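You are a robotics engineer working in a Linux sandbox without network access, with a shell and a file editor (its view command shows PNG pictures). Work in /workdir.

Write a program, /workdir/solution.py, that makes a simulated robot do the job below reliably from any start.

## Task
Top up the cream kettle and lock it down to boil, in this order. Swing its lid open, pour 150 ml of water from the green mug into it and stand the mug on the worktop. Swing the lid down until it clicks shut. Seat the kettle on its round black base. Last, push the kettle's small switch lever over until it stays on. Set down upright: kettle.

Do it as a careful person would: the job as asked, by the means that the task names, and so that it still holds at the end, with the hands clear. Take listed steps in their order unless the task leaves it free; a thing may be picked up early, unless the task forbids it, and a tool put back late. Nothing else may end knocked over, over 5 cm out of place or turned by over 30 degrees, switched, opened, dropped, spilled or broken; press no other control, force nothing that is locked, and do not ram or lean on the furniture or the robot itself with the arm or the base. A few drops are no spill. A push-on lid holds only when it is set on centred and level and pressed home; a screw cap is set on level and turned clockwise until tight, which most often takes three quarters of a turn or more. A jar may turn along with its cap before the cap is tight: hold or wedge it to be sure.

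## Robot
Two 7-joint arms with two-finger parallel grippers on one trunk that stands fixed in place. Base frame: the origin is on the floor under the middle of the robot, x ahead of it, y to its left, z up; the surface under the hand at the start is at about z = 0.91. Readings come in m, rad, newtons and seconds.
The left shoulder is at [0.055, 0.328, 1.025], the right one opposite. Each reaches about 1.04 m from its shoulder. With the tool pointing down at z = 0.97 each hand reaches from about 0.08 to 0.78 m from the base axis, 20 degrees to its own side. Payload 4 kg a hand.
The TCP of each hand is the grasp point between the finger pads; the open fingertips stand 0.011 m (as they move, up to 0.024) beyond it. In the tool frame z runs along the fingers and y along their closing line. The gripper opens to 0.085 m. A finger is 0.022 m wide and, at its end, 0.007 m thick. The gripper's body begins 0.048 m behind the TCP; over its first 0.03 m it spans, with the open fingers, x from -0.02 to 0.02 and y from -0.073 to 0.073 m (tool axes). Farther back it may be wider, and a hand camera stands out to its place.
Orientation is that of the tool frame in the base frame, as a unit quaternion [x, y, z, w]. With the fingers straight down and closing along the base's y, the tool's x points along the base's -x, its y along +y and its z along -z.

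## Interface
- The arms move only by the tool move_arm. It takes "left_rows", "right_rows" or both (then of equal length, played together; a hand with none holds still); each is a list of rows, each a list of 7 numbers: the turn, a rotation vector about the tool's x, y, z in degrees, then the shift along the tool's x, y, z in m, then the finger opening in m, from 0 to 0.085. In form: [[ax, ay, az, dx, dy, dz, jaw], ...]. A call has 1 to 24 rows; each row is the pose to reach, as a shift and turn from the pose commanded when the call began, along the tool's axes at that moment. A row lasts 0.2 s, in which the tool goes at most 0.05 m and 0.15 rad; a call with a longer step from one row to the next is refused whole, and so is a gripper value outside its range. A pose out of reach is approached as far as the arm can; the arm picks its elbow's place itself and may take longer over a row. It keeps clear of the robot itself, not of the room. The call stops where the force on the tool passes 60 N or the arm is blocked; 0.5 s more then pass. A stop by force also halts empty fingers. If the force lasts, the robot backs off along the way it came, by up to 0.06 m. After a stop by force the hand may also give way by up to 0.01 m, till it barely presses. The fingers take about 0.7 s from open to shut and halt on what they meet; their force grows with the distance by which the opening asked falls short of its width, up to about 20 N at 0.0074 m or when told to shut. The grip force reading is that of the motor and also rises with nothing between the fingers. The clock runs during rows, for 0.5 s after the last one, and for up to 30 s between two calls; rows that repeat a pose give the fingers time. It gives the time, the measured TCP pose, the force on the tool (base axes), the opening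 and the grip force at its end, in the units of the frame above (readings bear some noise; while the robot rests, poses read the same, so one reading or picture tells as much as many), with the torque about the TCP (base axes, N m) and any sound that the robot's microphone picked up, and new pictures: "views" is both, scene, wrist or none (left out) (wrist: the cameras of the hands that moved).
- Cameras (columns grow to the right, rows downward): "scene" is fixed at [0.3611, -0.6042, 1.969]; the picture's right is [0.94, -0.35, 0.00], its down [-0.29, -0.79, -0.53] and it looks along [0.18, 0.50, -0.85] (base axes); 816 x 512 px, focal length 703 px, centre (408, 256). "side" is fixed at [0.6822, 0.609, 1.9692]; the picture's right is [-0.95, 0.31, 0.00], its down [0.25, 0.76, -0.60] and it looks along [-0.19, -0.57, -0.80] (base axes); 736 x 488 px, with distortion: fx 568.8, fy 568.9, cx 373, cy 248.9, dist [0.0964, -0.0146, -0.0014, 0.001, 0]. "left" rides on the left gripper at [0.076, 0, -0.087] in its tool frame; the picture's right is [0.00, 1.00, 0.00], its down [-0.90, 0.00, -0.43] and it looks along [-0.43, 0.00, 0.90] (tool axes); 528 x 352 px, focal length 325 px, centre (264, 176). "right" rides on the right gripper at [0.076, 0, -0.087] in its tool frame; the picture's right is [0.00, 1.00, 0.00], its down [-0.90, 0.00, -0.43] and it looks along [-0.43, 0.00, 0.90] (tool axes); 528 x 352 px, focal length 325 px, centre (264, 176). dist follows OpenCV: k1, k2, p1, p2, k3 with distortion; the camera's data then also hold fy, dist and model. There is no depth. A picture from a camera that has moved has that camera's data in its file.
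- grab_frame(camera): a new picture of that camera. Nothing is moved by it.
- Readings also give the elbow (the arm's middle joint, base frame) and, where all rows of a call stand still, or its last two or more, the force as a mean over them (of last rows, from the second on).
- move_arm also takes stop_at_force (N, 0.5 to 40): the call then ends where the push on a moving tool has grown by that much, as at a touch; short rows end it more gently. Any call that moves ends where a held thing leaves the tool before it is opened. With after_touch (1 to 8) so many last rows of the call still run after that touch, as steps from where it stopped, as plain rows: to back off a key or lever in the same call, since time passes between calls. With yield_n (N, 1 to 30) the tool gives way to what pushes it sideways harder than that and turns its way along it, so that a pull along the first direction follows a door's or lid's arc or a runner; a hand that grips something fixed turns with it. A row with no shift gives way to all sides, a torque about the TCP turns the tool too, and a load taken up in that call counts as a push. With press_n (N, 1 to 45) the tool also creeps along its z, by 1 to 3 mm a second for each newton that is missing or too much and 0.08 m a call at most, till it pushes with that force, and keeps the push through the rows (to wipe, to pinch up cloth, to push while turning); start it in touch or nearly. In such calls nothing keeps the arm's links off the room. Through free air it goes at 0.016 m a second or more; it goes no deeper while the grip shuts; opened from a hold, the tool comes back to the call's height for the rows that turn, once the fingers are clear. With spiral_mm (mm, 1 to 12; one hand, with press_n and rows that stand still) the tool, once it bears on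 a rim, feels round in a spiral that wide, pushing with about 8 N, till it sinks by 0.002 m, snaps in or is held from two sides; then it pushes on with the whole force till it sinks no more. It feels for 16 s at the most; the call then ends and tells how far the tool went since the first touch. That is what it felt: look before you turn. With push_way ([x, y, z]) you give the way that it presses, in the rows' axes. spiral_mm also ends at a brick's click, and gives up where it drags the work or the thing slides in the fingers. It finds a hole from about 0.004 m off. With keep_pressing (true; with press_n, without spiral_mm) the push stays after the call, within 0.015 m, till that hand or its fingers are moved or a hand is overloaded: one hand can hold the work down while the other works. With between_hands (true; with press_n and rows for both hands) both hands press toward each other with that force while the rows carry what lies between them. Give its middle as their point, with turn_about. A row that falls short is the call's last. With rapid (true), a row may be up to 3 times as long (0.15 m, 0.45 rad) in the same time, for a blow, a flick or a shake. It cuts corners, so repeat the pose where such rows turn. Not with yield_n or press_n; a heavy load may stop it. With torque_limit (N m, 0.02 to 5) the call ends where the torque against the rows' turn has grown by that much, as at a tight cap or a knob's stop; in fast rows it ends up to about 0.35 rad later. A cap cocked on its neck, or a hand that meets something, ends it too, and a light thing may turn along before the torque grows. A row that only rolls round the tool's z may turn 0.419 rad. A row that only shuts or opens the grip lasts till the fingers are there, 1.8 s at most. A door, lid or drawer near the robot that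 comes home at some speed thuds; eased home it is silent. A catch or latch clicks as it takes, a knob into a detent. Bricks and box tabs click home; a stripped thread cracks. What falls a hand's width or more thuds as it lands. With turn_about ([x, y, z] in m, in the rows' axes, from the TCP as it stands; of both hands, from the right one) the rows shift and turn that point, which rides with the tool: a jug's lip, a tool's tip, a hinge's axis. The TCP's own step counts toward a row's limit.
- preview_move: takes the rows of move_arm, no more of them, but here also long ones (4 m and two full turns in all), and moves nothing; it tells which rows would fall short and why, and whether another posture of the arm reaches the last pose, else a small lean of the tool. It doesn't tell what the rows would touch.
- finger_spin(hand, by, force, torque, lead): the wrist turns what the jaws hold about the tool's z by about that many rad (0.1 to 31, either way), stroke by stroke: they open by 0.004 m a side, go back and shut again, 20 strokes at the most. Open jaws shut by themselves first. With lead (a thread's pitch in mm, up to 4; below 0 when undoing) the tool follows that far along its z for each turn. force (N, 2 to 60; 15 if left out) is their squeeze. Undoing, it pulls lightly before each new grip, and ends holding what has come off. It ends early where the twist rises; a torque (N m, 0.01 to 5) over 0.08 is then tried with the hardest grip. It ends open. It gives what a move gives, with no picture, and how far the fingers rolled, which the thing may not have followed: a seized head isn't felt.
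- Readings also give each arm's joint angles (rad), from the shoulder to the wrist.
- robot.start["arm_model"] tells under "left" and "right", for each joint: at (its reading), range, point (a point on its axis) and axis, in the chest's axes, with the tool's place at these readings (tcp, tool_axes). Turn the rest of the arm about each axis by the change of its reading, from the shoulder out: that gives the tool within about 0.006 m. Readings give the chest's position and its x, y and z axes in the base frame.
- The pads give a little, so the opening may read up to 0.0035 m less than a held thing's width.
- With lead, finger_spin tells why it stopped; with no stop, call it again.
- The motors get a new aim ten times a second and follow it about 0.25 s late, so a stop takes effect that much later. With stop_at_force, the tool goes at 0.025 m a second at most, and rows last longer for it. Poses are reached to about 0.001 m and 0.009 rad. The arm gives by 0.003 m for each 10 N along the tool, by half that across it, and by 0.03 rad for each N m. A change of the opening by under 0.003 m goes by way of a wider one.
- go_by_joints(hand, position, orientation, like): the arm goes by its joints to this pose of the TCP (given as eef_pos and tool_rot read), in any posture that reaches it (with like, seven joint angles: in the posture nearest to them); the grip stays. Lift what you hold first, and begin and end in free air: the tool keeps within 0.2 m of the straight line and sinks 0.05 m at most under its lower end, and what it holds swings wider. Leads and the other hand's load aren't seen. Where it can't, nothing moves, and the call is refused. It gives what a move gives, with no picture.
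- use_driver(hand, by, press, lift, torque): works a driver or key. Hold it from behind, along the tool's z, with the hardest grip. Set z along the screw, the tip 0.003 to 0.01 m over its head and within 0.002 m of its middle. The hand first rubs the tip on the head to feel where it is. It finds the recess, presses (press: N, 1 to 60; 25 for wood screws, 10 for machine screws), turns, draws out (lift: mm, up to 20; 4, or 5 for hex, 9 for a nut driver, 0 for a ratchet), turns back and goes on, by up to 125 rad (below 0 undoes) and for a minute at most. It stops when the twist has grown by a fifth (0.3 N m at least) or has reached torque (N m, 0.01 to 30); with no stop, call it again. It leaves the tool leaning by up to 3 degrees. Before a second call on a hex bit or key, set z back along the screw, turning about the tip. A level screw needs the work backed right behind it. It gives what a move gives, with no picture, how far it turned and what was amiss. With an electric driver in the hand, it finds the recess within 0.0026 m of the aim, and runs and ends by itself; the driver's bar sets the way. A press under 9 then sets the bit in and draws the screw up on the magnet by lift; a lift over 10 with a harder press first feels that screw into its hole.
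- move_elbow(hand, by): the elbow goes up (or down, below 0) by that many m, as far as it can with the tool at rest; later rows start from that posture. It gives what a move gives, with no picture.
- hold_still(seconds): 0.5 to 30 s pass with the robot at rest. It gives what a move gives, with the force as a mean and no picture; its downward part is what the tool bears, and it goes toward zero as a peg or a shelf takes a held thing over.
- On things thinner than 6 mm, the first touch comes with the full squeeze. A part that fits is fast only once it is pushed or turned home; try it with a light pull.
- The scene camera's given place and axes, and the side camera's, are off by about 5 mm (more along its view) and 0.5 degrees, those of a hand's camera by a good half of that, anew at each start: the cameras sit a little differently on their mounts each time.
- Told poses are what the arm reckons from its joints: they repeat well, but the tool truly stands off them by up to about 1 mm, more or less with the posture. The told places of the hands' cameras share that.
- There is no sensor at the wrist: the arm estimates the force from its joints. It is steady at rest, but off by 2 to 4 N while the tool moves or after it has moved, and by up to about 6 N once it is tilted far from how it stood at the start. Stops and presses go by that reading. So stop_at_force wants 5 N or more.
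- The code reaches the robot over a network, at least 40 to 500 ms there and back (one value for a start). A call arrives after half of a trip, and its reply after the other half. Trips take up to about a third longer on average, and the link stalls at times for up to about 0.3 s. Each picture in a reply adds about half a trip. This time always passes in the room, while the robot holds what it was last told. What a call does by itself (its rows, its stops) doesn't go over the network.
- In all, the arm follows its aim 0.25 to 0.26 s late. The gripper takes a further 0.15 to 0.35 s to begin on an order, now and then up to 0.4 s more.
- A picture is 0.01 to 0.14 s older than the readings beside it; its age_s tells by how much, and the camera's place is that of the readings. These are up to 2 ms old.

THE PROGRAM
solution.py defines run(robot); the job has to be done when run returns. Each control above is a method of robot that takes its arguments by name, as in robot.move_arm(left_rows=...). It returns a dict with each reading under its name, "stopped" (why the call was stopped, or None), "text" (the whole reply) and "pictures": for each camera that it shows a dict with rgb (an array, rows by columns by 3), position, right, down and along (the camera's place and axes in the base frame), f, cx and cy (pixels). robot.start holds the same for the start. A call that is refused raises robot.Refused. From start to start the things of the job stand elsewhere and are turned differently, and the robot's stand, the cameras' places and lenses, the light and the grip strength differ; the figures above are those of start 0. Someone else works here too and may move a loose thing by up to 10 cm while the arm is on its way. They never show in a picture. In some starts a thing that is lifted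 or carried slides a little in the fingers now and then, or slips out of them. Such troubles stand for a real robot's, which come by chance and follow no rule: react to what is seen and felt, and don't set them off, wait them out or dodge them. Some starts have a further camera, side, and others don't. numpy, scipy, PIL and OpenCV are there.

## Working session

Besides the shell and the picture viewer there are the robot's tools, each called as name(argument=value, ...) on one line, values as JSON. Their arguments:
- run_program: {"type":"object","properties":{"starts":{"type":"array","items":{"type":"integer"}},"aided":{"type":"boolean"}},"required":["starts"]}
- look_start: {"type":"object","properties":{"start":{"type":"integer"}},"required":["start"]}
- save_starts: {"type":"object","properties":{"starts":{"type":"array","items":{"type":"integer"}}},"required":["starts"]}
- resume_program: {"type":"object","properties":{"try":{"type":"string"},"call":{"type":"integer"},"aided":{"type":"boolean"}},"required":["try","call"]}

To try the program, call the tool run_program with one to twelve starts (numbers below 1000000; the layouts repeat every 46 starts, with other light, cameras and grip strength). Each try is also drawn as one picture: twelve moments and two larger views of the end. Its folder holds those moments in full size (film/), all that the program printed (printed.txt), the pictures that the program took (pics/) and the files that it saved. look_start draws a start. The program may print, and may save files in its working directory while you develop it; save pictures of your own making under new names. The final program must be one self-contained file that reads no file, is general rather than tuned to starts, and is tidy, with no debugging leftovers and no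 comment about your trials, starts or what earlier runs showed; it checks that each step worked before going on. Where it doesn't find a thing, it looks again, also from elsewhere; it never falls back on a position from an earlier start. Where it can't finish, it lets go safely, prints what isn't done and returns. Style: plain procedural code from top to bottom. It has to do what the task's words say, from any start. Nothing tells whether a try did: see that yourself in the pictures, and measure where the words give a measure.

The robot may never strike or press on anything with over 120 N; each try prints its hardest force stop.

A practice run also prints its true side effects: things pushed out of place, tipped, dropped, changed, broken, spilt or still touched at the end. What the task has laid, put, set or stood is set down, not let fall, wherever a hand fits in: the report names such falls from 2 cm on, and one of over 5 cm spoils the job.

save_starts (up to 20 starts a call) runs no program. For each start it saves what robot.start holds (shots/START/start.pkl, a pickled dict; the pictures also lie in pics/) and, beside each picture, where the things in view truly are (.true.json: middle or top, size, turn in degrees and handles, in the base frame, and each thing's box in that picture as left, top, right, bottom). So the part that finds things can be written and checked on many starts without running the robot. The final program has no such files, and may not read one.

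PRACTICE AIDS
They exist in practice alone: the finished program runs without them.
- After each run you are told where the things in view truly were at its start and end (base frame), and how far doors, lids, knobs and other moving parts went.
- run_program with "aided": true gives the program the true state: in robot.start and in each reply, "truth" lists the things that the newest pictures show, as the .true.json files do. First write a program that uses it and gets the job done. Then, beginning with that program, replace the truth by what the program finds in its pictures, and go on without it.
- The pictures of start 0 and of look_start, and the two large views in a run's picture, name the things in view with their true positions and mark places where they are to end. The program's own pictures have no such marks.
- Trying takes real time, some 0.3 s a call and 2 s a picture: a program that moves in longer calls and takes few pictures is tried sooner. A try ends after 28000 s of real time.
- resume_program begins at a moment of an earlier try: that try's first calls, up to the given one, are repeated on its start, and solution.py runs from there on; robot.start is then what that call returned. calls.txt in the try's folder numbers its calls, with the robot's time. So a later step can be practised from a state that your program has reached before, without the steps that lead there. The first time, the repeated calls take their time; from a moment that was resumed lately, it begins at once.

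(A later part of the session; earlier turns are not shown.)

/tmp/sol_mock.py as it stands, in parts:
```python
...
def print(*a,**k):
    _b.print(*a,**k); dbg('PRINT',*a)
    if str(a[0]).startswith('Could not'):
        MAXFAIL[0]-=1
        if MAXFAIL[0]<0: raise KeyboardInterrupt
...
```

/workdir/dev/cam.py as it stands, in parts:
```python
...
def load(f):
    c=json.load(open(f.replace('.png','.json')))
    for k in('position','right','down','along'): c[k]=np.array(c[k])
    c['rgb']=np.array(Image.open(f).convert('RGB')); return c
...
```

View /workdir/runs/060_start539143/film.png

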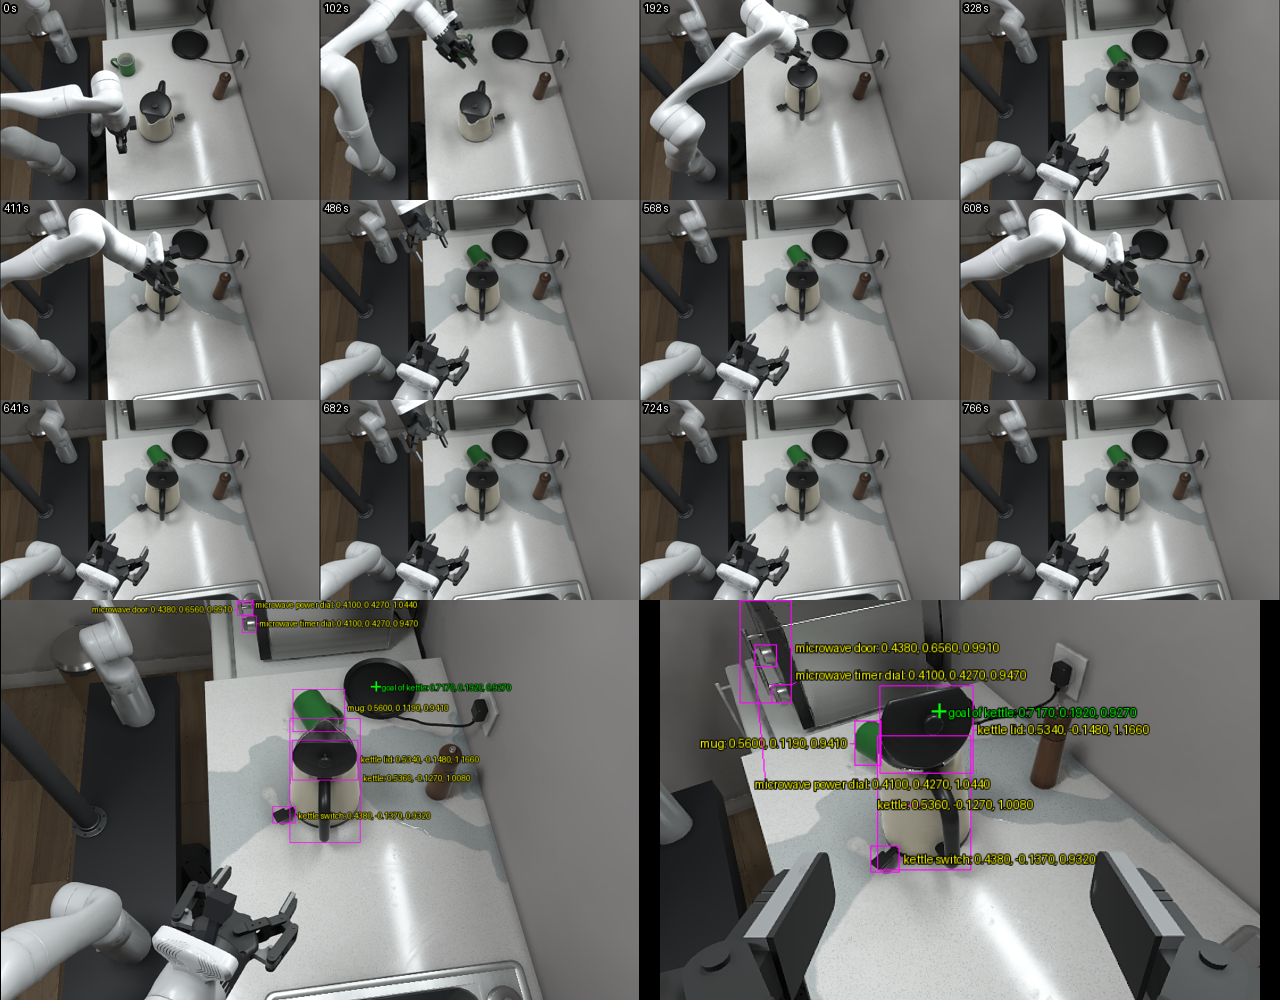

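View /workdir/runs/060_start645893/film.png

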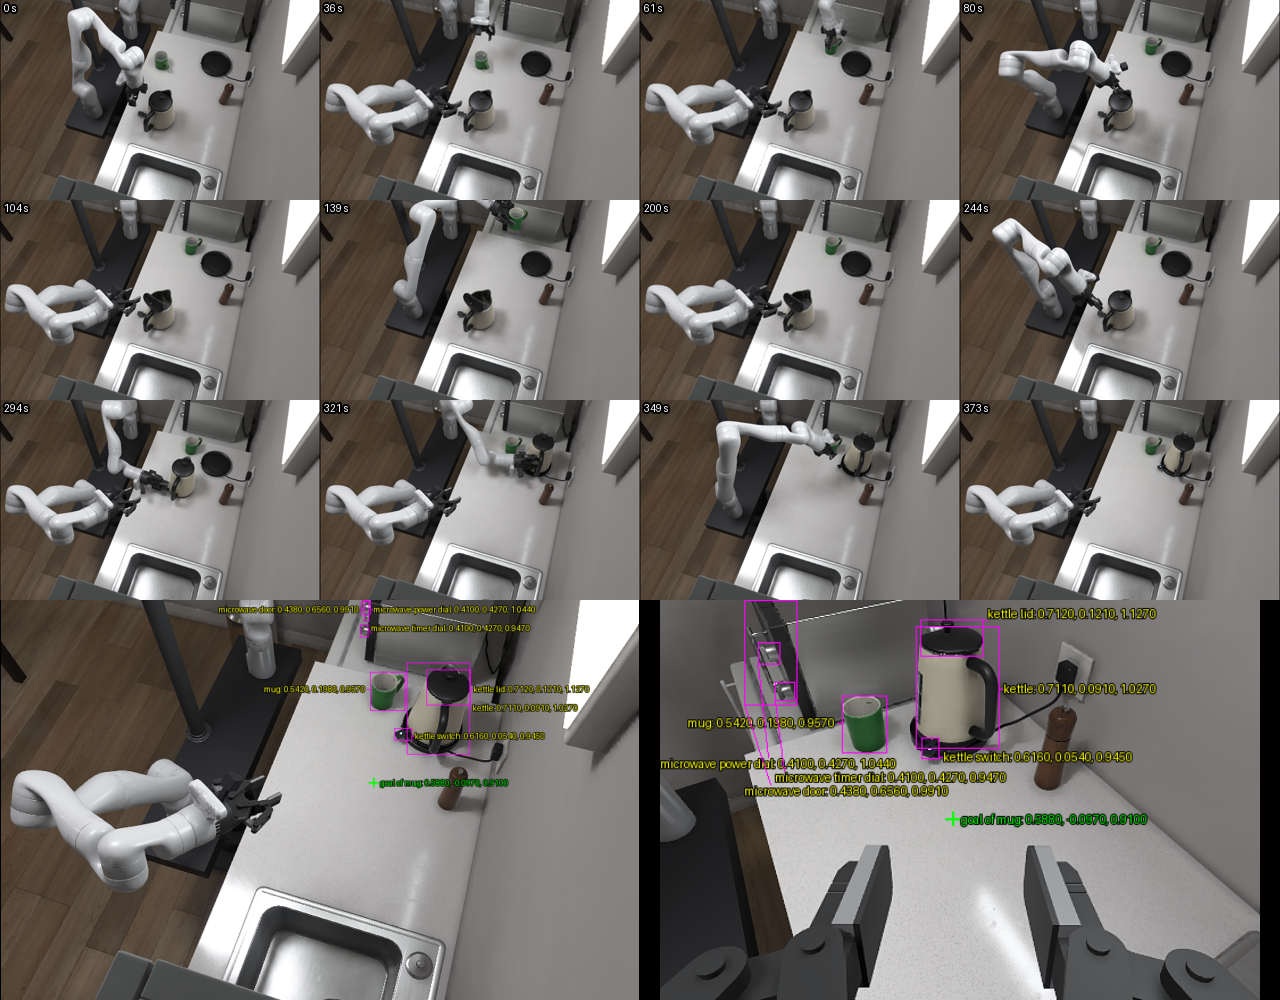

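```bash
cd /workdir/runs/060_start539143; ls pics/*.png | sed -n 40,100p | tr '\n' ' '; ls film; cat /workdir/dev/src/50*.py | sed -n 1,260p; ls /workdir/dev/src
```

```text
pics/090_scene.png pics/091_right.png pics/092_left.png pics/093_side.png pics/104_scene.png pics/105_right.png pics/106_left.png pics/107_side.png pics/112_scene.png pics/113_right.png pics/114_left.png pics/115_side.png pics/117_scene.png pics/118_right.png pics/119_left.png pics/120_side.png pics/132_scene.png pics/133_right.png pics/134_left.png pics/135_side.png pics/140_scene.png pics/141_right.png pics/142_left.png pics/143_side.png pics/145_scene.png pics/146_right.png pics/147_left.png pics/148_side.png pics/151_right.png pics/158_scene.png pics/159_right.png pics/160_left.png pics/161_side.png pics/165_scene.png pics/166_right.png pics/167_left.png pics/168_side.png pics/172_scene.png pics/173_right.png pics/174_left.png pics/175_side.png pics/179_scene.png pics/180_right.png pics/181_left.png pics/182_side.png pics/189_scene.png pics/190_right.png pics/191_left.png pics/192_side.png pics/195_scene.png pics/196_right.png pics/197_left.png pics/198_side.png pics/202_scene.png pics/203_right.png pics/204_left.png pics/205_side.png pics/209_scene.png pics/210_right.png pics/211_left.png pics/212_side.png 00_0s.png
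01_102s.png
02_192s.png
03_328s.png
04_411s.png
05_486s.png
06_568s.png
07_608s.png
08_641s.png
09_682s.png
10_724s.png
11_766s.png
# ---------------------------------------------------------------- what things look like
# A thing is drawn as convex parts, each a tint and a cloud of corners.

def lathe(*profile):
    """Corners of a round part, from its radii and heights."""
    return np.vstack([radius * heading(degrees_range(0, 350, 10)) + height * UP for radius, height in profile])


def box(low, high):
    return np.array(list(itertools.product(*zip(low, high))))


def tubes(tint, line, radius):
    ball = lathe(*radius * heading(degrees_range(-90, 90, 30))[:, :2])[::3]
    return [(tint, np.vstack([a + ball, b + ball])) for a, b in zip(line[:-1], line[1:])]


def moved(pose, parts):
    return [(tint, apply(pose, corners)) for tint, corners in parts]


def lever_pose(kettle, lever):
    return kettle @ make_pose(turn=UP * LEVER_BEARING) @ turn_about(LEVER_PIVOT, LEFT * lever)


@functools.cache
def drawings(lid, lever):
    """The parts of each thing in its own frame, the round ones first."""
    rim = lathe((0.06, KETTLE_RIM_Z))
    cover = np.maximum(lathe((0.0595, 0.197), (0.0595, 0.2), (0.04, 0.206), (0.01, 0.209)), [-0.04, -1, 0])
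    paddle = LEVER_PADDLE + box((-0.018, -0.012, -0.006), (0.01, 0.012, 0))
    ear = 0.032 * heading(degrees_range(-90, 90, 30))[:, [0, 2, 1]] + [0.0395, 0, 0.054]
    return {"kitchen": [("bright", box((0, -1.5, 0), (0.62, 0, 0))), ("dark", SINK)],
            "mug": [("green", lathe((0.036, 0), (0.04, MUG_HEIGHT))), ("light", lathe(MUG_RIM)),
                    *tubes("green", ear, 0.0055)],
            "mill": [("brown", lathe((0.028, 0), (0.017, 0.12))), ("brown", lathe((0.02, 0.125), (0.02, 0.165)))],
            "kettle": [("dark", lathe((KETTLE_RADIUS, 0), (KETTLE_RADIUS, 0.013))),
                       ("cream", lathe((0.0765, 0.013), (0.06, 0.19))),
                       ("dark", rim), ("dark", np.vstack([rim[15:22], [-0.077, 0, 0.194]])),
                       *tubes("dark", KETTLE_HANDLE, 0.0115), ("dark", apply(lever_pose(np.eye(4), lever), paddle)),
                       ("dark", apply(lid_pose(np.eye(4), lid), cover))],
            "base": [("dark", lathe((BASE_RADIUS, 0), (BASE_RADIUS, BASE_RIM_Z)))]}


def blinds(bot, **things):
    """The parts of the robot, of the kitchen and of the things given, as far as they may hide something."""
    microwave = [("blind", box((0.09, 0.08, 0), (0.5, 0.55, 0.21)))]
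    parts = moved(bot.things["kitchen"], microwave) if "kitchen" in bot.things else []
    for name, pose in things.items():
        parts += [("blind", corners) for _, corners in moved(pose, drawings(bot.lid, bot.lever)[name])]
    for hand in HANDS:
        _, (points,), _ = forward(bot.arm[hand], bot.joints[hand])
        half, tip = bot.width[hand] / 2, fingertip(max(bot.width[hand], 0))
        pad = box((-0.013, half - 0.002, tip - 0.04), (0.013, half + 0.012, tip + 0.002))
        links = np.vstack([box((-0.017, half - 0.002, tip - 0.045), (0.017, half + 0.028, tip - 0.035)),
                           box((-0.021, 0, -0.09), (0.021, 0.068, -0.08))])
        fingers = [("blind", corners * [1, side, 1]) for corners in (pad, links) for side in (-1, 1)]
        camera = ("blind", box((0.03, -0.025, -0.17), (0.1, 0.025, -0.088)))
        parts += moved(bot.tool[hand], [*fingers, camera, ("blind", lathe((0.04, -0.08), (0.055, -0.3)))])
        parts += tubes("blind", points[[1, 3, 5]], 0.06)
    return parts


# ---------------------------------------------------------------- edges in pictures

def take_view(bot, camera):
    """A new picture without colour cast or distortion, and the camera's pose (x right, y down, z along)."""
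    shot = bot.robot.grab_frame(camera=camera)["pictures"][camera]
    lens = np.array([[shot["f"], 0, shot["cx"] - 0.5], [0, shot.get("fy", shot["f"]), shot["cy"] - 0.5], [0, 0, 1]])
    rgb = cv2.undistort(np.float32(shot["rgb"]), lens, np.array(shot.get("dist", [0.0] * 5)))
    rgb = cv2.GaussianBlur(rgb, (0, 0), 0.7)
    grey = rgb.mean(2, keepdims=True)
    cast = bot.casts.setdefault(camera, np.median((rgb / (grey + 1))[grey[..., 0] >= np.median(grey)], axis=0))
    pose = pose_along(shot["position"], shot["along"], np.array(shot["right"]))
    return SimpleNamespace(rgb=rgb / cast, lens=lens, pose=pose,
                           doubt=HAND_CAMERA_DOUBT if camera in HANDS else FIXED_CAMERA_DOUBT)


def depth_of(view, points):
    return (points - place(view.pose)) @ axis(view.pose, 2)


def project(view, points):
    rays = (points - place(view.pose)) @ view.pose[:3, :3] @ view.lens.T
    return np.float32(rays[..., :2] / np.maximum(rays[..., 2:], 1e-4))


def colours_at(view, points):
    """The colours at rows of points; outside the picture they are not numbers."""
    return cv2.remap(view.rgb, project(view, points), None, cv2.INTER_LINEAR, borderValue=[np.nan] * 3)


def numbers_at(view, canvas, points):
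    return cv2.remap(canvas, project(view, points), None, cv2.INTER_NEAREST, borderValue=1)


def outline(view, things, hiding=(), faint=False):
    """The edges that the things' parts would show: points, directions across them, tints, and the things' numbers."""
    eye, canvas = place(view.pose), np.zeros(view.rgb.shape[:2], np.uint8)
    parts = [(owner, *part) for owner, parts in enumerate([*things, hiding]) for part in parts]
    parts.sort(key=lambda part: -np.linalg.norm(part[2].mean(0) - eye) - (part[1] == "bright"))
    rows = [np.zeros((0, 8))]
    for number, (owner, tint, corners) in enumerate(parts, 2):
        corners = corners[depth_of(view, corners) > 0.03]
        if len(corners) > 2:
            loop = corners[cv2.convexHull(project(view, corners), returnPoints=False)[:, 0]]
            cv2.fillConvexPoly(canvas, np.int32(8 * project(view, loop)), number, shift=3)
            sides = np.roll(loop, -1, 0) - loop
            ends = np.cumsum(np.linalg.norm(sides, axis=1))
            stations = np.arange(0.002, ends[-1] * (tint != "blind"), 0.02 if ends[-1] > 1 else 0.004)
            side = np.searchsorted(ends, stations)
            points = loop[side] + sides[side] + unit(sides[side]) * (stations - ends[side])[:, None]
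            rows.append(np.column_stack([points, unit(np.cross(sides[side], points - eye)),
                                         np.tile([number, owner], (len(side), 1))]))
    points, across, (numbers, owners) = np.vstack(rows)[:, :3], np.vstack(rows)[:, 3:6], np.vstack(rows)[:, 6:].T
    grain = depth_of(view, points) / view.lens[0, 0]
    tints = np.array([TINTS[tint] for tint in ("light", "blind", *(part[1] for part in parts))])
    inner, outer = (numbers_at(view, canvas, np.array([[eye, *(points + side * grain[:, None] * across)]]))[0, 1:]
                    for side in (-0.6, 1.3))
    steps = tints[inner] - tints[outer]
    shown = (inner == numbers) & (np.abs(steps).sum(1) > 0) & ((steps != TINTS["cream"]).any(1) | faint)
    return SimpleNamespace(points=points[shown], across=across[shown], tints=steps[shown], grain=grain[shown],
                           owners=owners[shown].astype(int), canvas=canvas)


def find_edges(view, edges, reach):
    """How far off each point of an outline the picture's edge lies, and how plainly it shows (0 to 1)."""
    if not len(edges.points):
        return np.zeros((2, 0))
    offsets, gap = np.linspace(-reach, reach, 33), np.maximum(1.5 * edges.grain, reach / 16)[:, None]
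    inner, outer = (colours_at(view, edges.points[:, None] + (offsets + side * gap)[..., None] * edges.across[:, None])
                    for side in (-1, 1))
    light = np.nan_to_num(np.maximum(inner, outer).mean(2)).max(1, keepdims=True) + 10
    contrast = np.nan_to_num(((inner - outer) * edges.tints[:, None]).sum(2)) / light
    best = (contrast * (1 - 0.3 * (offsets / reach) ** 2)).argmax(1)
    return offsets[best], np.clip(4 * contrast[np.arange(len(best)), best] - 0.5, 0, 1) * (best % 32 > 0)


def evidence(views, parts, others, reach):
    """The number of points of the parts' outlines that have an edge near them, less those that have none."""
    outlines = [(view, outline(view, [parts], others)) for view in views]
    return sum((2 * find_edges(view, edges, reach)[1] - 1)[edges.owners == 0].sum() for view, edges in outlines)


def adjusted(pose, change):
    """The pose shifted by the first three numbers and turned on the spot by the last three."""
    return make_pose(change[:3]) @ turn_about(place(pose), change[3:]) @ pose


def edge_rates(edges, centre):
    """How fast each point of an outline moves across it, for three shifts and three turns about a centre."""
    return np.hstack([edges.across, np.cross(edges.points - centre, edges.across)])


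def fit(views, poses, parts, doubts, hiding=(), reaches=(0.018, 0.009, 0.005, 0.003)):
    """Move things and cameras, within their doubts, till the outlines lie on the pictures' edges.

    Gives the things' poses, the views, and for each thing how many points of its outline fit and do not fit.
    """
    count, doubts = len(poses), np.concatenate([*doubts, *(view.doubt for view in views)])
    changes = np.zeros((count + len(views), 6))
    for reach in reaches:
        things = [moved(adjusted(*pair), drawing) for *pair, drawing in zip(poses, changes, parts)]
        found = []
        for number, view in enumerate(views, count):
            view = changed(view, pose=adjusted(view.pose, changes[number]))
            edges = outline(view, things, hiding)
            rates = np.zeros((len(edges.points), *changes.shape))
            rates[np.arange(len(rates)), edges.owners] = edge_rates(edges, place(np.array(poses))[edges.owners])
            rates[:, number] = -edge_rates(edges, place(view.pose))
            found.append([rates.reshape(-1, changes.size), *find_edges(view, edges, reach), edges.grain, edges.owners])
        rates, offsets, plain, grain, owners = map(np.concatenate, zip(*found))
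        wanted, misses, noise = offsets + rates @ changes.ravel(), 0 * offsets, np.hypot(0.0005, 0.4 * grain)
        for leeway in reach * np.array([1, 0.5, 0.3, 0.2, 0.1]):
            weighted = (rates * doubts).T * plain / (3 * noise) ** 2 / (1 + (misses / (leeway + noise)) ** 2) ** 2
            changes = doubts * np.linalg.solve(weighted @ (rates * doubts) + np.eye(len(doubts)), weighted @ wanted)
            misses, changes = wanted - rates @ changes, changes.reshape(-1, 6)
    fitting = plain * (np.abs(misses) < 0.001 + 2 * noise)
    return ([adjusted(*pair) for pair in zip(poses, changes)],
            [changed(view, pose=adjusted(view.pose, change)) for view, change in zip(views, changes[count:])],
            np.column_stack([np.bincount(owners, share, count) for share in (fitting, 1 - fitting)]))


def best_turned(views, pose, parts, hiding, reach, least_gain=0):
    """The pose, turned on the spot to where the parts' outlines show best, if that gains enough."""
    poses = [pose @ make_pose(turn=UP * turn) for turn in degrees_range(0, 350, 10)]
    scores = [evidence(views, moved(turned, parts), hiding, reach) for turned in poses]
    return poses[np.argmax(scores)] if max(scores) > scores[0] + least_gain else pose


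def search(bot, views, name, others):
    """The pose on the worktop's level at which a thing's outline shows best, beside the other things."""
    parts, hiding = drawings(bot.lid, bot.lever)[name], blinds(bot, **others)
    middle = standing(0.3, 0.3) if name == "kitchen" else standing(0.6, -0.05)
    spots = place(middle) + np.mgrid[-0.45:0.45:0.008, -0.5:0.5:0.008, 0:1].reshape(3, -1).T
    scores = np.zeros(len(spots))
    for view in views:
        edges = outline(view, [moved(middle, parts[:ROUND_PARTS[name]])], faint=True)
        eye, hidden = place(view.pose), outline(view, [], hiding).canvas
        some = slice(0, None, len(edges.points) // 60 + 1)
        if len(edges.points):
            turns = (bearing(spots - eye) - bearing(place(middle) - eye)) * (name != "kitchen")
            turns = np.swapaxes(Rotation.from_rotvec(UP * turns[:, None]).as_matrix(), 1, 2)
            sides = [spots[:, None] + (edges.points - place(middle) + side * edges.across)[some] @ turns
                     for side in (-0.007, 0.007)]
            inner, outer = (colours_at(view, points) for points in sides)
            contrast = ((inner - outer) * edges.tints[some]).sum(2) / (np.maximum(inner, outer).sum(2) / 3 + 10)
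            shown = numbers_at(view, hidden, sides[0]) == 0
            scores += (np.nan_to_num(np.clip(contrast, -0.3, 0.7) - 0.1) * shown).mean(1)
    pose = make_pose(spots[scores.argmax()])
    return best_turned(views, pose, parts, hiding, 0.009) if len(parts) > ROUND_PARTS[name] else pose


# ---------------------------------------------------------------- finding things

def off_base(things):
    return np.linalg.norm((place(things["kettle"]) - place(things["base"]))[:2])


def refit(bot, views, things, carried):
    """Fit the things at once and tell how the lid stands; gives the poses of those that the pictures bear out."""
    names, parts, hiding = list(things), drawings(bot.lid, bot.lever), blinds(bot)
    doubts = {name: ROUND_DOUBT if name in ("base", "mill") else STANDING_DOUBT for name in names}
    doubts.update(dict.fromkeys(carried.keys() & doubts, CARRIED_DOUBT))
    if {"kettle", "base"} <= things.keys() - carried and off_base(things) < 2 * BASE_RADIUS:
        doubts["kettle"] = LOOSE_DOUBT
    poses, views, counts = fit(views, list(things.values()), [parts[name] for name in names], doubts.values(), hiding)
    if "kettle" in names and counts[names.index("kettle"), 0] > 80:
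        *body, lid = moved(poses[names.index("kettle")], drawings(LID_OPEN, bot.lever)["kettle"])
        bot.lid = LID_OPEN * (evidence(views, [lid], body + hiding, 0.005) + 10 * np.sign(bot.lid - 0.1) > 0)
    seen = {name: pose for name, pose, (good, bad) in zip(names, poses, counts)
            if good > 1.5 * bad + (-10 if name in bot.things else 20)}
    if "mug" in seen.keys() - carried:
        mug = seen.pop("mug")
        seen["mug"] = best_turned(views, mug, parts["mug"], blinds(bot, **seen), 0.006, 12)
    return seen


def observe(bot, **carried):
    """Take pictures, and find again what is no longer where it was; gives the poses, also of what is carried.

    A thing that shows nowhere stays in the arms' way where it was last seen.
    """
    views = [take_view(bot, camera) for camera in bot.cameras]
    if "kitchen" not in bot.things:
        bot.things = refit(bot, views, {"kitchen": search(bot, views, "kitchen", {})}, carried)
    before = dict(bot.things)
    known = {name: pose for name, pose in {**before, **carried}.items() if name != "kitchen"}
    seen = known and refit(bot, views, known, carried)
    lost = [name for name in LOOSE_THINGS if name not in {**carried, **seen}]
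    for name in lost:
        bot.things.pop(name, None)
        seen[name] = search(bot, views, name, {**carried, **seen})
    if lost:
        seen = refit(bot, views, seen, carried)
    bot.things = {**before, **{name: pose for name, pose in seen.items() if name not in carried}}
    bot.unseen = [name for name in lost if name not in seen]
    return seen


10_head.py
20_geom.py
30_arm.py
40_move.py
50_see.py
60_plan.py
70_job.py
```

```bash
cd /workdir/runs/060_start539143; python3 - <<'E'
from PIL import Image
fs=['pics/145_scene.png','pics/146_right.png','pics/151_right.png','pics/158_scene.png','pics/159_right.png','pics/161_side.png']
W=Image.new('RGB',(1800,800))
for i,f in enumerate(fs): W.paste(Image.open(f).convert('RGB').resize((600,400)),(i%3*600,i//3*400))
W.save('/workdir/dev/fail539143.png')
E
cat /workdir/dev/src/70_job.py
```

```text
# ---------------------------------------------------------------- taking hold and letting go

def begin(bot, plan, name):
    """Bring a plan's hand to the first pose of its path."""
    if not np.isfinite(plan.cost):
        raise Setback(f"neither hand can get at the {name}")
    bot.planned = dict(bot.things)
    rest(bot, other_hand(plan.hand))
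    set_jaw(bot, plan.hand, plan.jaw)
    travel(bot, plan.hand, plan.joints)


def reach(bot, plan, name):
    """Bring the hand to a plan's grip, looking on the way; gives the path, moved along with the thing."""
    begin(bot, plan, name)
    for stop in (1, 2):
        look(bot, name)
        path = bot.things[name] @ np.linalg.inv(bot.planned[name]) @ plan.path
        bot.plan = plan
        if feel(bot, plan.hand, [path[stop]], 12):
            raise Setback(f"the hand met something on its way to the {name}")
    return path


def check_hold(bot, part, width):
    if abs(bot.width[bot.plan.hand] - width) > 0.005:
        raise Setback(f"the {part} is not between the fingers")


def pinch(bot, part, width):
    set_jaw(bot, bot.plan.hand, 0)
    check_hold(bot, part, width)


def held(bot):
    """The pose of the thing that is being carried."""
    return bot.tool[bot.plan.hand] @ np.linalg.inv(bot.plan.grip)


def let_go(bot):
    """Free the fingers of the hand that is at work, and draw it back."""
    plan, bot.plan = bot.plan, None
    if plan:
        set_jaw(bot, plan.hand, plan.jaw)
        glide(bot, plan.hand, way_in(bot.aim[plan.hand], 0.06)[1::-1], speed=0.08)


def stand_back(bot):
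    let_go(bot)
    for hand in HANDS:
        rest(bot, hand)


# ---------------------------------------------------------------- the mug

def take_mug(bot, plan):
    """Grip the mug and, while it still stands, learn how far off the hand's camera sees it; gives the water in it."""
    reach(bot, plan, "mug")
    pinch(bot, "mug", 2 * MUG_RADIUS)
    seen, water = gauge(bot, plan.hand, held(bot))
    mug = bot.things["mug"] = standing(*apply(seen, MUG_HEIGHT * UP)[:2], yaw_of(seen))
    plan.bias = np.linalg.inv(seen) @ mug
    plan.grip = plan.first_grip = np.linalg.inv(mug) @ bot.tool[plan.hand]
    return water


def check_mug(bot):
    """See how the mug sits in the fingers by now; gives the water in it."""
    plan = bot.plan
    seen, water = gauge(bot, plan.hand, held(bot) @ np.linalg.inv(plan.bias))
    plan.grip = np.linalg.inv(seen @ plan.bias) @ bot.tool[plan.hand]
    return water


def check_slide(bot):
    """A mug that has slid far is held too poorly to go on with; it is stood down and gripped anew."""
    if gap_between(bot.plan.first_grip, bot.plan.grip)[0] > MUG_PLAY:
        raise Setback("the mug has slid in the fingers")


def carry_mug(bot, goal):
    """Move the mug to the goal, starting and ending gently."""
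    hand, grip = bot.plan.hand, bot.plan.grip
    check_hold(bot, "mug", 2 * MUG_RADIUS)
    steps = in_steps([bot.aim[hand] @ np.linalg.inv(grip), goal], 0.001, 0.006)
    shares = np.linspace(0, 1, len(steps) // 12 + 4)[1:]
    eased = (len(steps) - 1) * np.sin(shares * np.pi / 2) ** 2
    glide(bot, hand, [steps[round(number)] @ grip for number in eased], speed=0.24, spin=0.72)


def stand_mug(bot, spot):
    """Lower the mug until it stands at the spot, however it now sits in the fingers."""
    plan = bot.plan
    carry_mug(bot, raised(spot, 0.02))
    with contextlib.suppress(Setback):
        check_mug(bot)
    if not feel(bot, plan.hand, [raised(spot, 0.004) @ plan.grip], 8):
        feel(bot, plan.hand, [raised(spot, -0.003) @ plan.grip], 6, speed=0.006)
    bot.things["mug"] = spot


def shift_mug(bot, plan):
    take_mug(bot, plan)
    spot = bot.things["mug"]
    try:
        carry_mug(bot, raised(spot, plan.lift))
        check_mug(bot)
        check_slide(bot)
        carry_mug(bot, raised(plan.goal, plan.lift))
        spot = plan.goal
    finally:
        stand_mug(bot, spot)


def tilt_that_keeps(water):
    """The tilt at which so many millilitres stay in the mug."""
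    return np.radians(np.interp(water, [0, 25, 57, 86, 117, 177, 200, 320], [81, 74, 69, 64, 59, 50, 46, 15]))


def tip_mug(bot, water, keep):
    """Tip the mug over the kettle in one even pour, till it keeps about so much of its water, and right it."""
    plan = bot.plan
    brim, last = tilt_that_keeps(water), tilt_that_keeps(keep) + POUR_LEAD
    steady = min(brim + 0.14, last)
    rows = np.cumsum([0, 2, brim / 0.08, 5, (last - steady) / 0.032 + 0.1, 3, (last - 0.3) / 0.135, 3, 2])
    tilts = np.interp(np.arange(1, rows[-1] + 1), rows, [0, 0.06, brim - 0.175, steady, last, last, 0.3, 0.05, 0])
    poses = [pouring_pose(bot.things["kettle"], plan.direction, plan.lip, tilt) @ plan.grip for tilt in tilts]
    for part in np.split(poses, [int(rows[2])]):
        if play(bot, plan.hand, part):
            raise Setback("the pouring was stopped")


def pour(bot):
    plan = best_plan(bot, plan_pour)
    if plan.cost > 5.5 and rearrange(bot, move_before_filling(bot)):
        return
    readings = [take_mug(bot, plan)]
    spot = bot.things["mug"]
    try:
        carry_mug(bot, raised(spot, MUG_LIFT))
        for over_kettle in (False, True, True, True, False):
            pause(bot, 1.5)
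            readings.append(check_mug(bot))
            if bot.mugful:
                bot.poured = bot.mugful - readings[-1]
            if bot.poured > WANTED_ML - SPARE_ML:
                break
            check_slide(bot)
            look(bot, "kettle", mug=held(bot))
            if not bot.lid:
                raise Setback("the lid does not stand open")
            carry_mug(bot, pouring_pose(bot.things["kettle"], plan.direction, plan.lip, 0))
            if over_kettle:
                bot.mugful = bot.mugful or np.median(readings)
                tip_mug(bot, bot.mugful - bot.poured, bot.mugful - WANTED_ML)
    finally:
        carry_mug(bot, raised(spot, MUG_LIFT))
        stand_mug(bot, spot)


# ---------------------------------------------------------------- the kettle

def slide_kettle(bot, plan):
    path = reach(bot, plan, "kettle")
    pinch(bot, "kettle", HANDLE_WIDTH)
    drift = np.linspace(place(path[2]) - place(plan.path[2]), 0 * UP, len(path) - 4)
    way = np.array(path[2:-2])
    way[:, :3, 3] = place(np.array(plan.path[2:-2])) + drift
    glide(bot, plan.hand, way[1:], speed=0.05, spin=0.4)
    bot.things["kettle"] = plan.goal


def rearrange(bot, move):
    """Make the move, if there is one; tells whether there was."""
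    if move:
        (slide_kettle if move.thing == "kettle" else shift_mug)(bot, move)
    return bool(move)


def swing_lid(bot, angle):
    plan = best_plan(bot, plan_lid, bot.lid, angle)
    path = reach(bot, plan, "kettle")
    pinch(bot, "lid's knob", KNOB_WIDTH)
    glide(bot, plan.hand, path[3:-3], speed=0.05, spin=0.5)
    feel(bot, plan.hand, [path[-3]], 12, speed=0.01)
    check_hold(bot, "lid's knob", KNOB_WIDTH)
    bot.lid = LID_OPEN * (angle > 0)
    if bot.lid:
        bot.clicks = 0


def open_lid(bot):
    if not rearrange(bot, move_before_filling(bot)):
        swing_lid(bot, LID_OPEN + LID_OVERRUN)


def shut_lid(bot):
    """Swing the lid down once the mug has its last place; a lid that is down without a click is raised again."""
    if not bot.lid:
        swing_lid(bot, LID_OPEN + LID_OVERRUN)
    elif not rearrange(bot, shift_before_carrying(bot, lever_costs(bot))):
        swing_lid(bot, -LID_OVERRUN)


def hooking_poses(kettle, side):
    """The tool's poses from the slack fingers in the handle to those that just bear the kettle."""
    return [kettle @ hook_grip(side, roll) for roll in np.linspace(0, HOOK_ROLL, 5)]


def can_still_land(bot):
    """Whether the kettle can be seated as it is held, and switched on, with the things where they are by now."""
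    plan = bot.plan
    levers = {plan.yaw: best_plan(bot, plan_press, kettle=seat_pose(bot, plan.yaw)).cost}
    return any(other.side == plan.side for other in plan_carry(bot, plan.hand, levers))


def shift_to_base(bot, lowered):
    """The level shift that takes the hanging kettle over the middle of the base; lowered, it may hide the base."""
    expected = held(bot)
    kettle = observe(bot, kettle=expected).get("kettle", expected)
    if "base" in missing(bot) and not lowered:
        raise Setback("the base is no longer in sight")
    if not can_still_land(bot):
        check_places(bot)
    return (place(bot.things["base"]) - place(kettle)) * [1, 1, 0]


def land_kettle(bot, spot):
    """Lower the kettle, which hangs over the spot, into the base's rim, again if it misses; gives where it is then."""
    hand, grip = bot.plan.hand, bot.plan.grip
    for lowered in (False, True, True):
        shift = shift_to_base(bot, lowered)
        if lowered and np.linalg.norm(shift) < SEAT_PLAY:
            break
        over, spot = raised(bot.aim[hand], HOVER * lowered), make_pose(shift) @ spot
        glide(bot, hand, [over, make_pose(shift) @ over, raised(spot, HOVER) @ grip], speed=0.03)
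        glide(bot, hand, [raised(spot, -0.003) @ grip], speed=0.015)
    return spot


def carry_kettle(bot, plan):
    """Hook the kettle and set it on its base; after a setback it is taken back to where it stood."""
    path = reach(bot, plan, "kettle")
    hand, spot, way_back = plan.hand, bot.things["kettle"], []
    set_jaw(bot, hand, JAW_OPEN)
    unladen = bot.force[hand][2]
    try:
        glide(bot, hand, [*hooking_poses(spot, plan.side), path[3]], speed=0.025, spin=0.15)
        way_back = [path[3]]
        if unladen - bot.force[hand][2] < 6:
            raise Setback("the kettle does not hang on the fingers")
        observe(bot, kettle=held(bot))
        check_places(bot)
        for station in plan.path[4:6]:
            glide(bot, hand, [station], speed=0.07, spin=0.3)
            way_back.insert(0, station)
        spot, way_back = land_kettle(bot, plan.path[6] @ np.linalg.inv(plan.grip)), []
    finally:
        glide(bot, hand, way_back, speed=0.07, spin=0.3)
        glide(bot, hand, hooking_poses(spot, plan.side)[::-1], speed=0.015, spin=0.15)
        bot.things["kettle"] = spot


def seat_kettle(bot):
    levers = lever_costs(bot)
    if rearrange(bot, slide_toward(bot, place_to_carry_from(bot, levers))):
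        return
    plan = best_plan(bot, plan_carry, levers)
    if np.isfinite(plan.cost) or not rearrange(bot, shift_before_carrying(bot, levers)):
        carry_kettle(bot, plan)
        bot.presses = 0


def switch_on(bot):
    plan = best_plan(bot, plan_press)
    path = reach(bot, plan, "kettle")
    feel(bot, plan.hand, [raised(path[3], -0.016)], 12, speed=0.01)
    glide(bot, plan.hand, path[2::-1], speed=0.06)
    bot.plan = None
    set_jaw(bot, plan.hand, 0.045)
    bot.lever = LEVER_ON * lamp_is_lit(bot, plan.hand)
    bot.presses += 1


# ---------------------------------------------------------------- the job

def off_seat(bot):
    """How far the kettle's foot is, at the most, from where it belongs on the base."""
    kettle, foot = bot.things["kettle"], lathe((KETTLE_RADIUS, 0))
    return np.linalg.norm(apply(kettle, foot) - apply(seat_pose(bot, yaw_of(kettle)), foot), axis=1).max()


def is_seated(bot):
    return off_base(bot.things) < SEAT_PLAY and off_seat(bot) < 0.02


def steps_left(bot):
    """The parts of the job that are not done, in their order."""
    filled = bot.poured > WANTED_ML - SPARE_ML
    steps = [("open the lid", open_lid, filled or bot.lid),
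             ("pour the water", pour, filled),
             ("shut the lid", shut_lid, filled and not bot.lid and bot.clicks),
             ("seat the kettle", seat_kettle, bot.lever or not missing(bot) and is_seated(bot) and bot.presses < 2),
             ("switch it on", switch_on, bot.lever)]
    return {words: step for words, step, done in steps if not done}


def run(robot):
    bot = wake(robot)
    tries = collections.Counter()
    while TRIES not in tries.values():
        words = "find the things"
        try:
            stand_back(bot)
            survey(bot)
            if not steps_left(bot):
                break
            words, step = next(iter(steps_left(bot).items()))
            step(bot)
        except (Setback, robot.Refused) as trouble:
            print(f"Could not {words}: {trouble}")
        tries[words] += 1
    with contextlib.suppress(Setback, robot.Refused):
        stand_back(bot)
    if steps_left(bot):
        print("Not done:", ", ".join(steps_left(bot)))
    else:
        print(f"Done, with {bot.poured:.0f} ml poured.")
```

View /workdir/dev/fail539143.png

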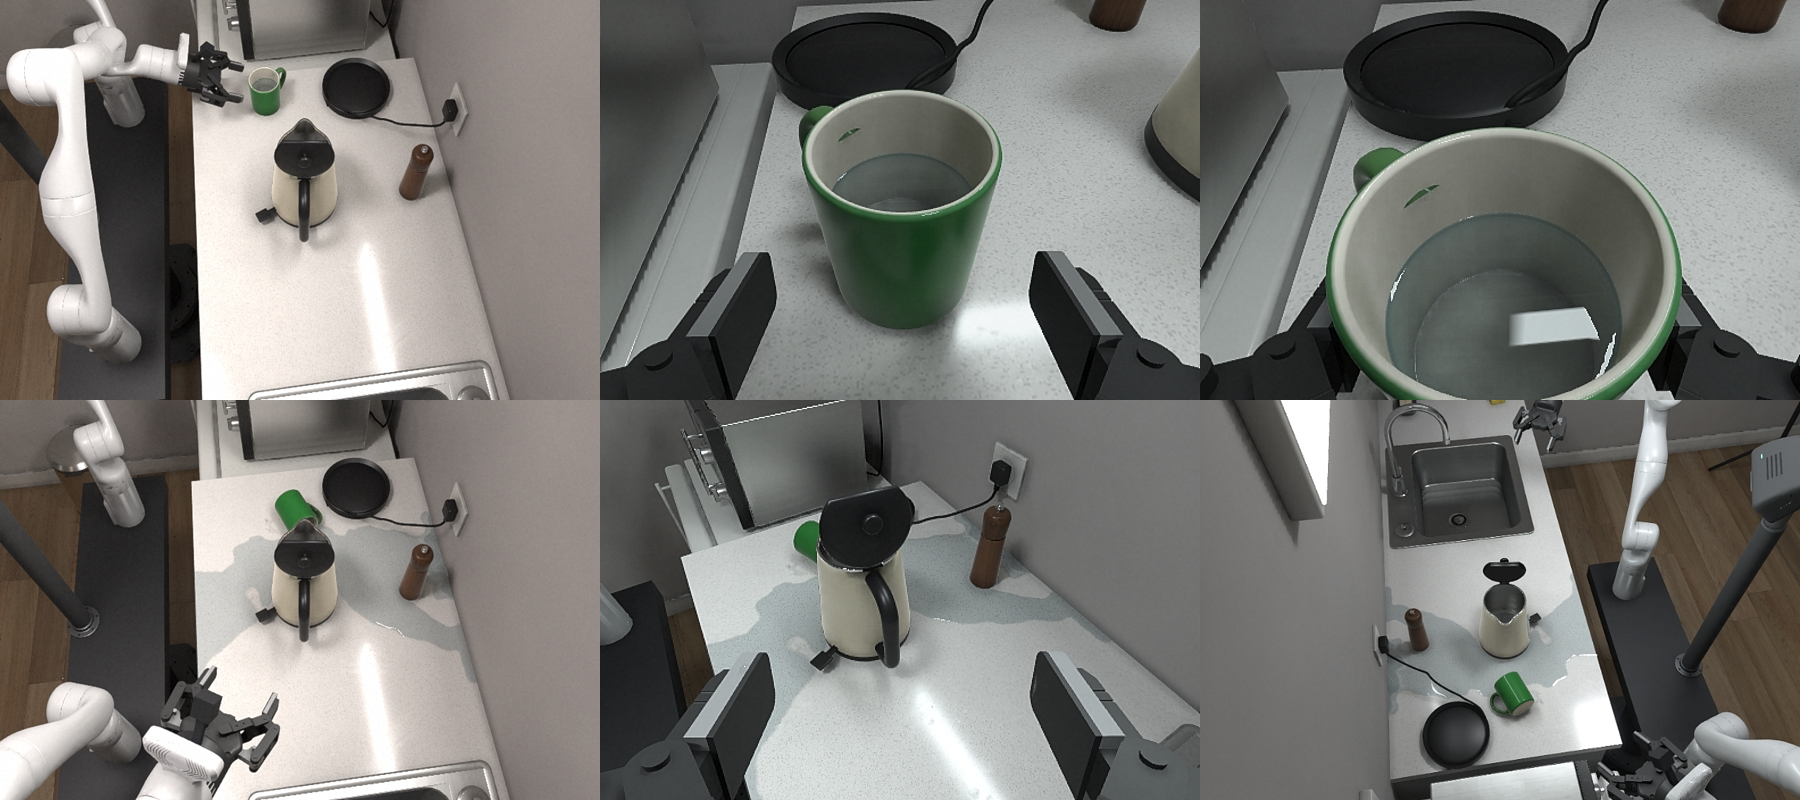

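```bash
cd /workdir/runs; python3 - <<'E'
from PIL import Image, ImageDraw
import json, numpy as np, glob
S=[729112,407560,645893,486740,873748,938844,653784,604201,331792,338603]
W=Image.new('RGB',(1920,1600))
for i,s in enumerate(S):
    im=Image.open(f'060_start{s}/film.png').convert('RGB').crop((640,600,1280,1000))
    ImageDraw.Draw(im).text((25,5),str(s),fill=(255,0,0)); W.paste(im,(i%3*640,i//3*400))
B={729112:(0.903,0.153,0.927),645893:(0.702,0.124,0.927),653784:(0.78,0.102,0.927)}
for k,(s,p) in enumerate(B.items()):
    c=json.load(open(f'060_start{s}/pics/000_scene.json'))
    d=np.array(p)-c['position']; z=d@c['along']; u=c['cx']+c['f']*(d@c['right'])/z; v=c['cy']+c['f']*(d@c['down'])/z
    im=Image.open(f'060_start{s}/pics/000_scene.png').convert('RGB').crop((int(u-70),int(v-70),int(u+70),int(v+70))).resize((400,400),Image.LANCZOS).point(lambda x:255*(x/255)**0.45)
    ImageDraw.Draw(im).text((5,5),f'{s} base at start',fill=(255,0,0)); W.paste(im,(660+k*420,1200))
W.save('/workdir/dev/ends060.png')
E
cd /workdir/dev; timeout 400 python3 t_g3.py ../runs/060_* 2>&1 | cut -c1-220
```

```text
060_start331792 200@60 200@60 199@60 47@60 48@60
060_start338603 201@62 201@62 200@62 54@62 53@62
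060_start407560 200@63 200@63 200@63 53@63 51@63
060_start486740 200@68 200@68 200@68 50@68 47@68
060_start539143
060_start604201 201@69 201@69 201@69 54@69 52@69
060_start645893 201@60 201@60 199@60 51@60 54@61
060_start653784 201@68 201@68 201@68 54@68 53@68
060_start729112 202@65 201@65 200@65 52@65 52@65
060_start873748 200@62 201@62 200@62 51@62 53@62
060_start938844 200@63 200@63 200@63 50@63 52@63
```

View /workdir/dev/ends060.png

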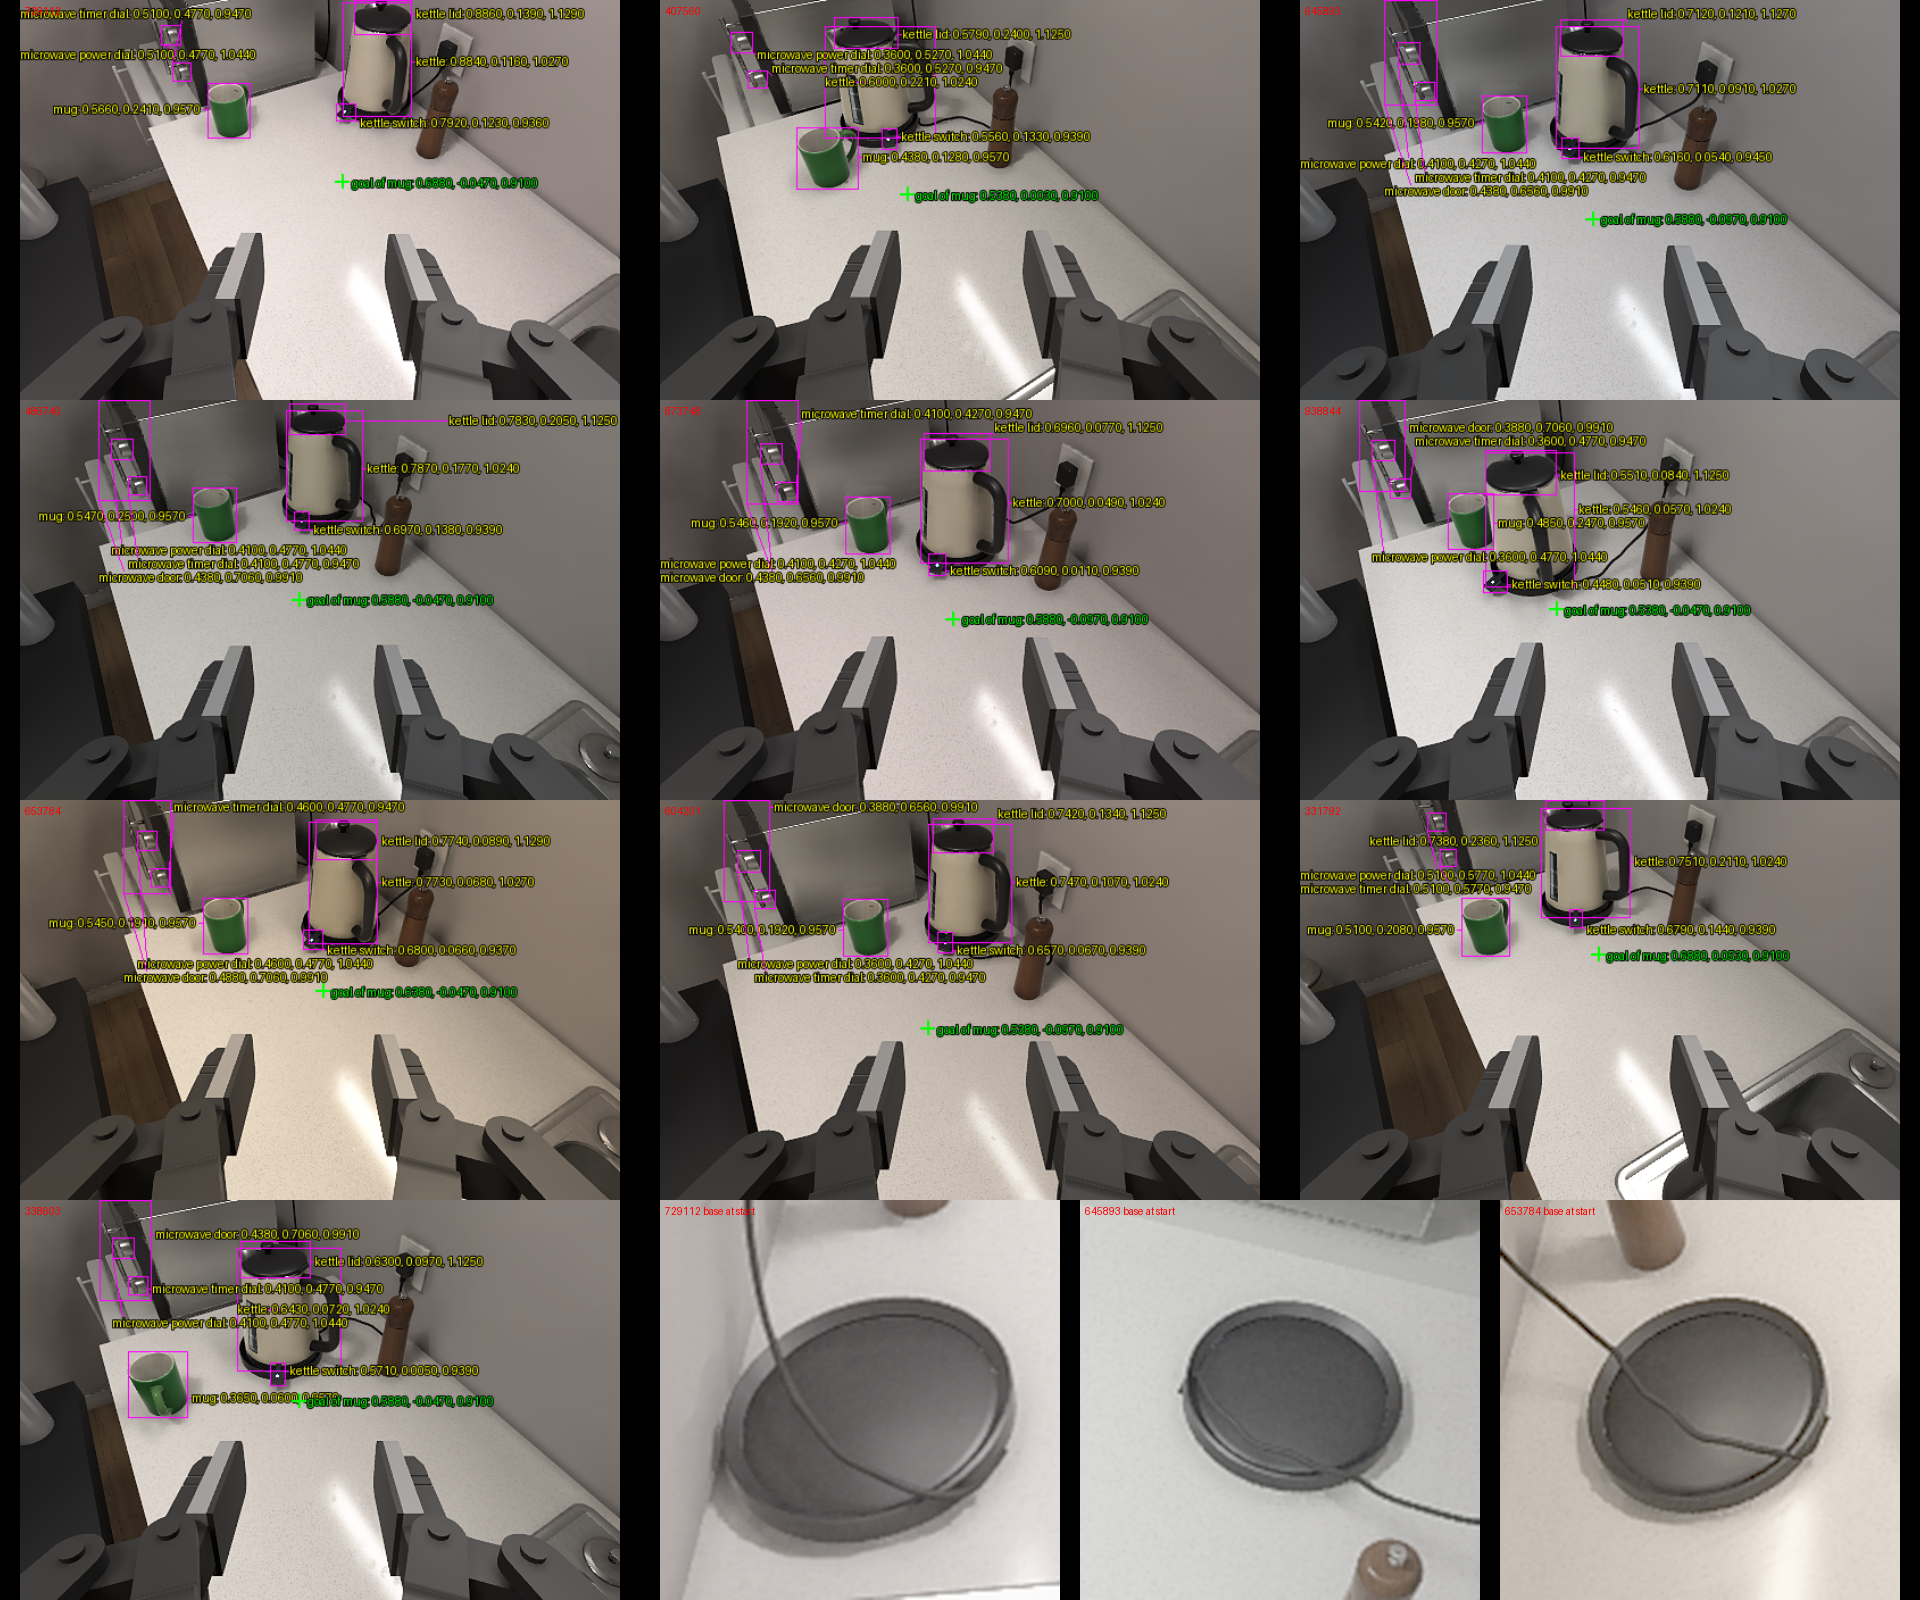

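```bash
cd /workdir; cmp solution.py dev/solution_v13.py && echo "same file as was tried"; grep -nE "^(import|from) |open\(|\.save|imwrite" solution.py; grep -niE "#.*(trial|earlier|start [0-9]|layout|debug)" solution.py; python3 -c "import ast;ast.parse(open('solution.py').read());print('ok')"
```

```text
same file as was tried
3:import collections
4:import contextlib
5:import functools
6:import heapq
7:import itertools
8:from types import SimpleNamespace
10:import cv2
11:import numpy as np
12:from scipy import ndimage
13:from scipy.spatial.transform import Rotation
ok
```

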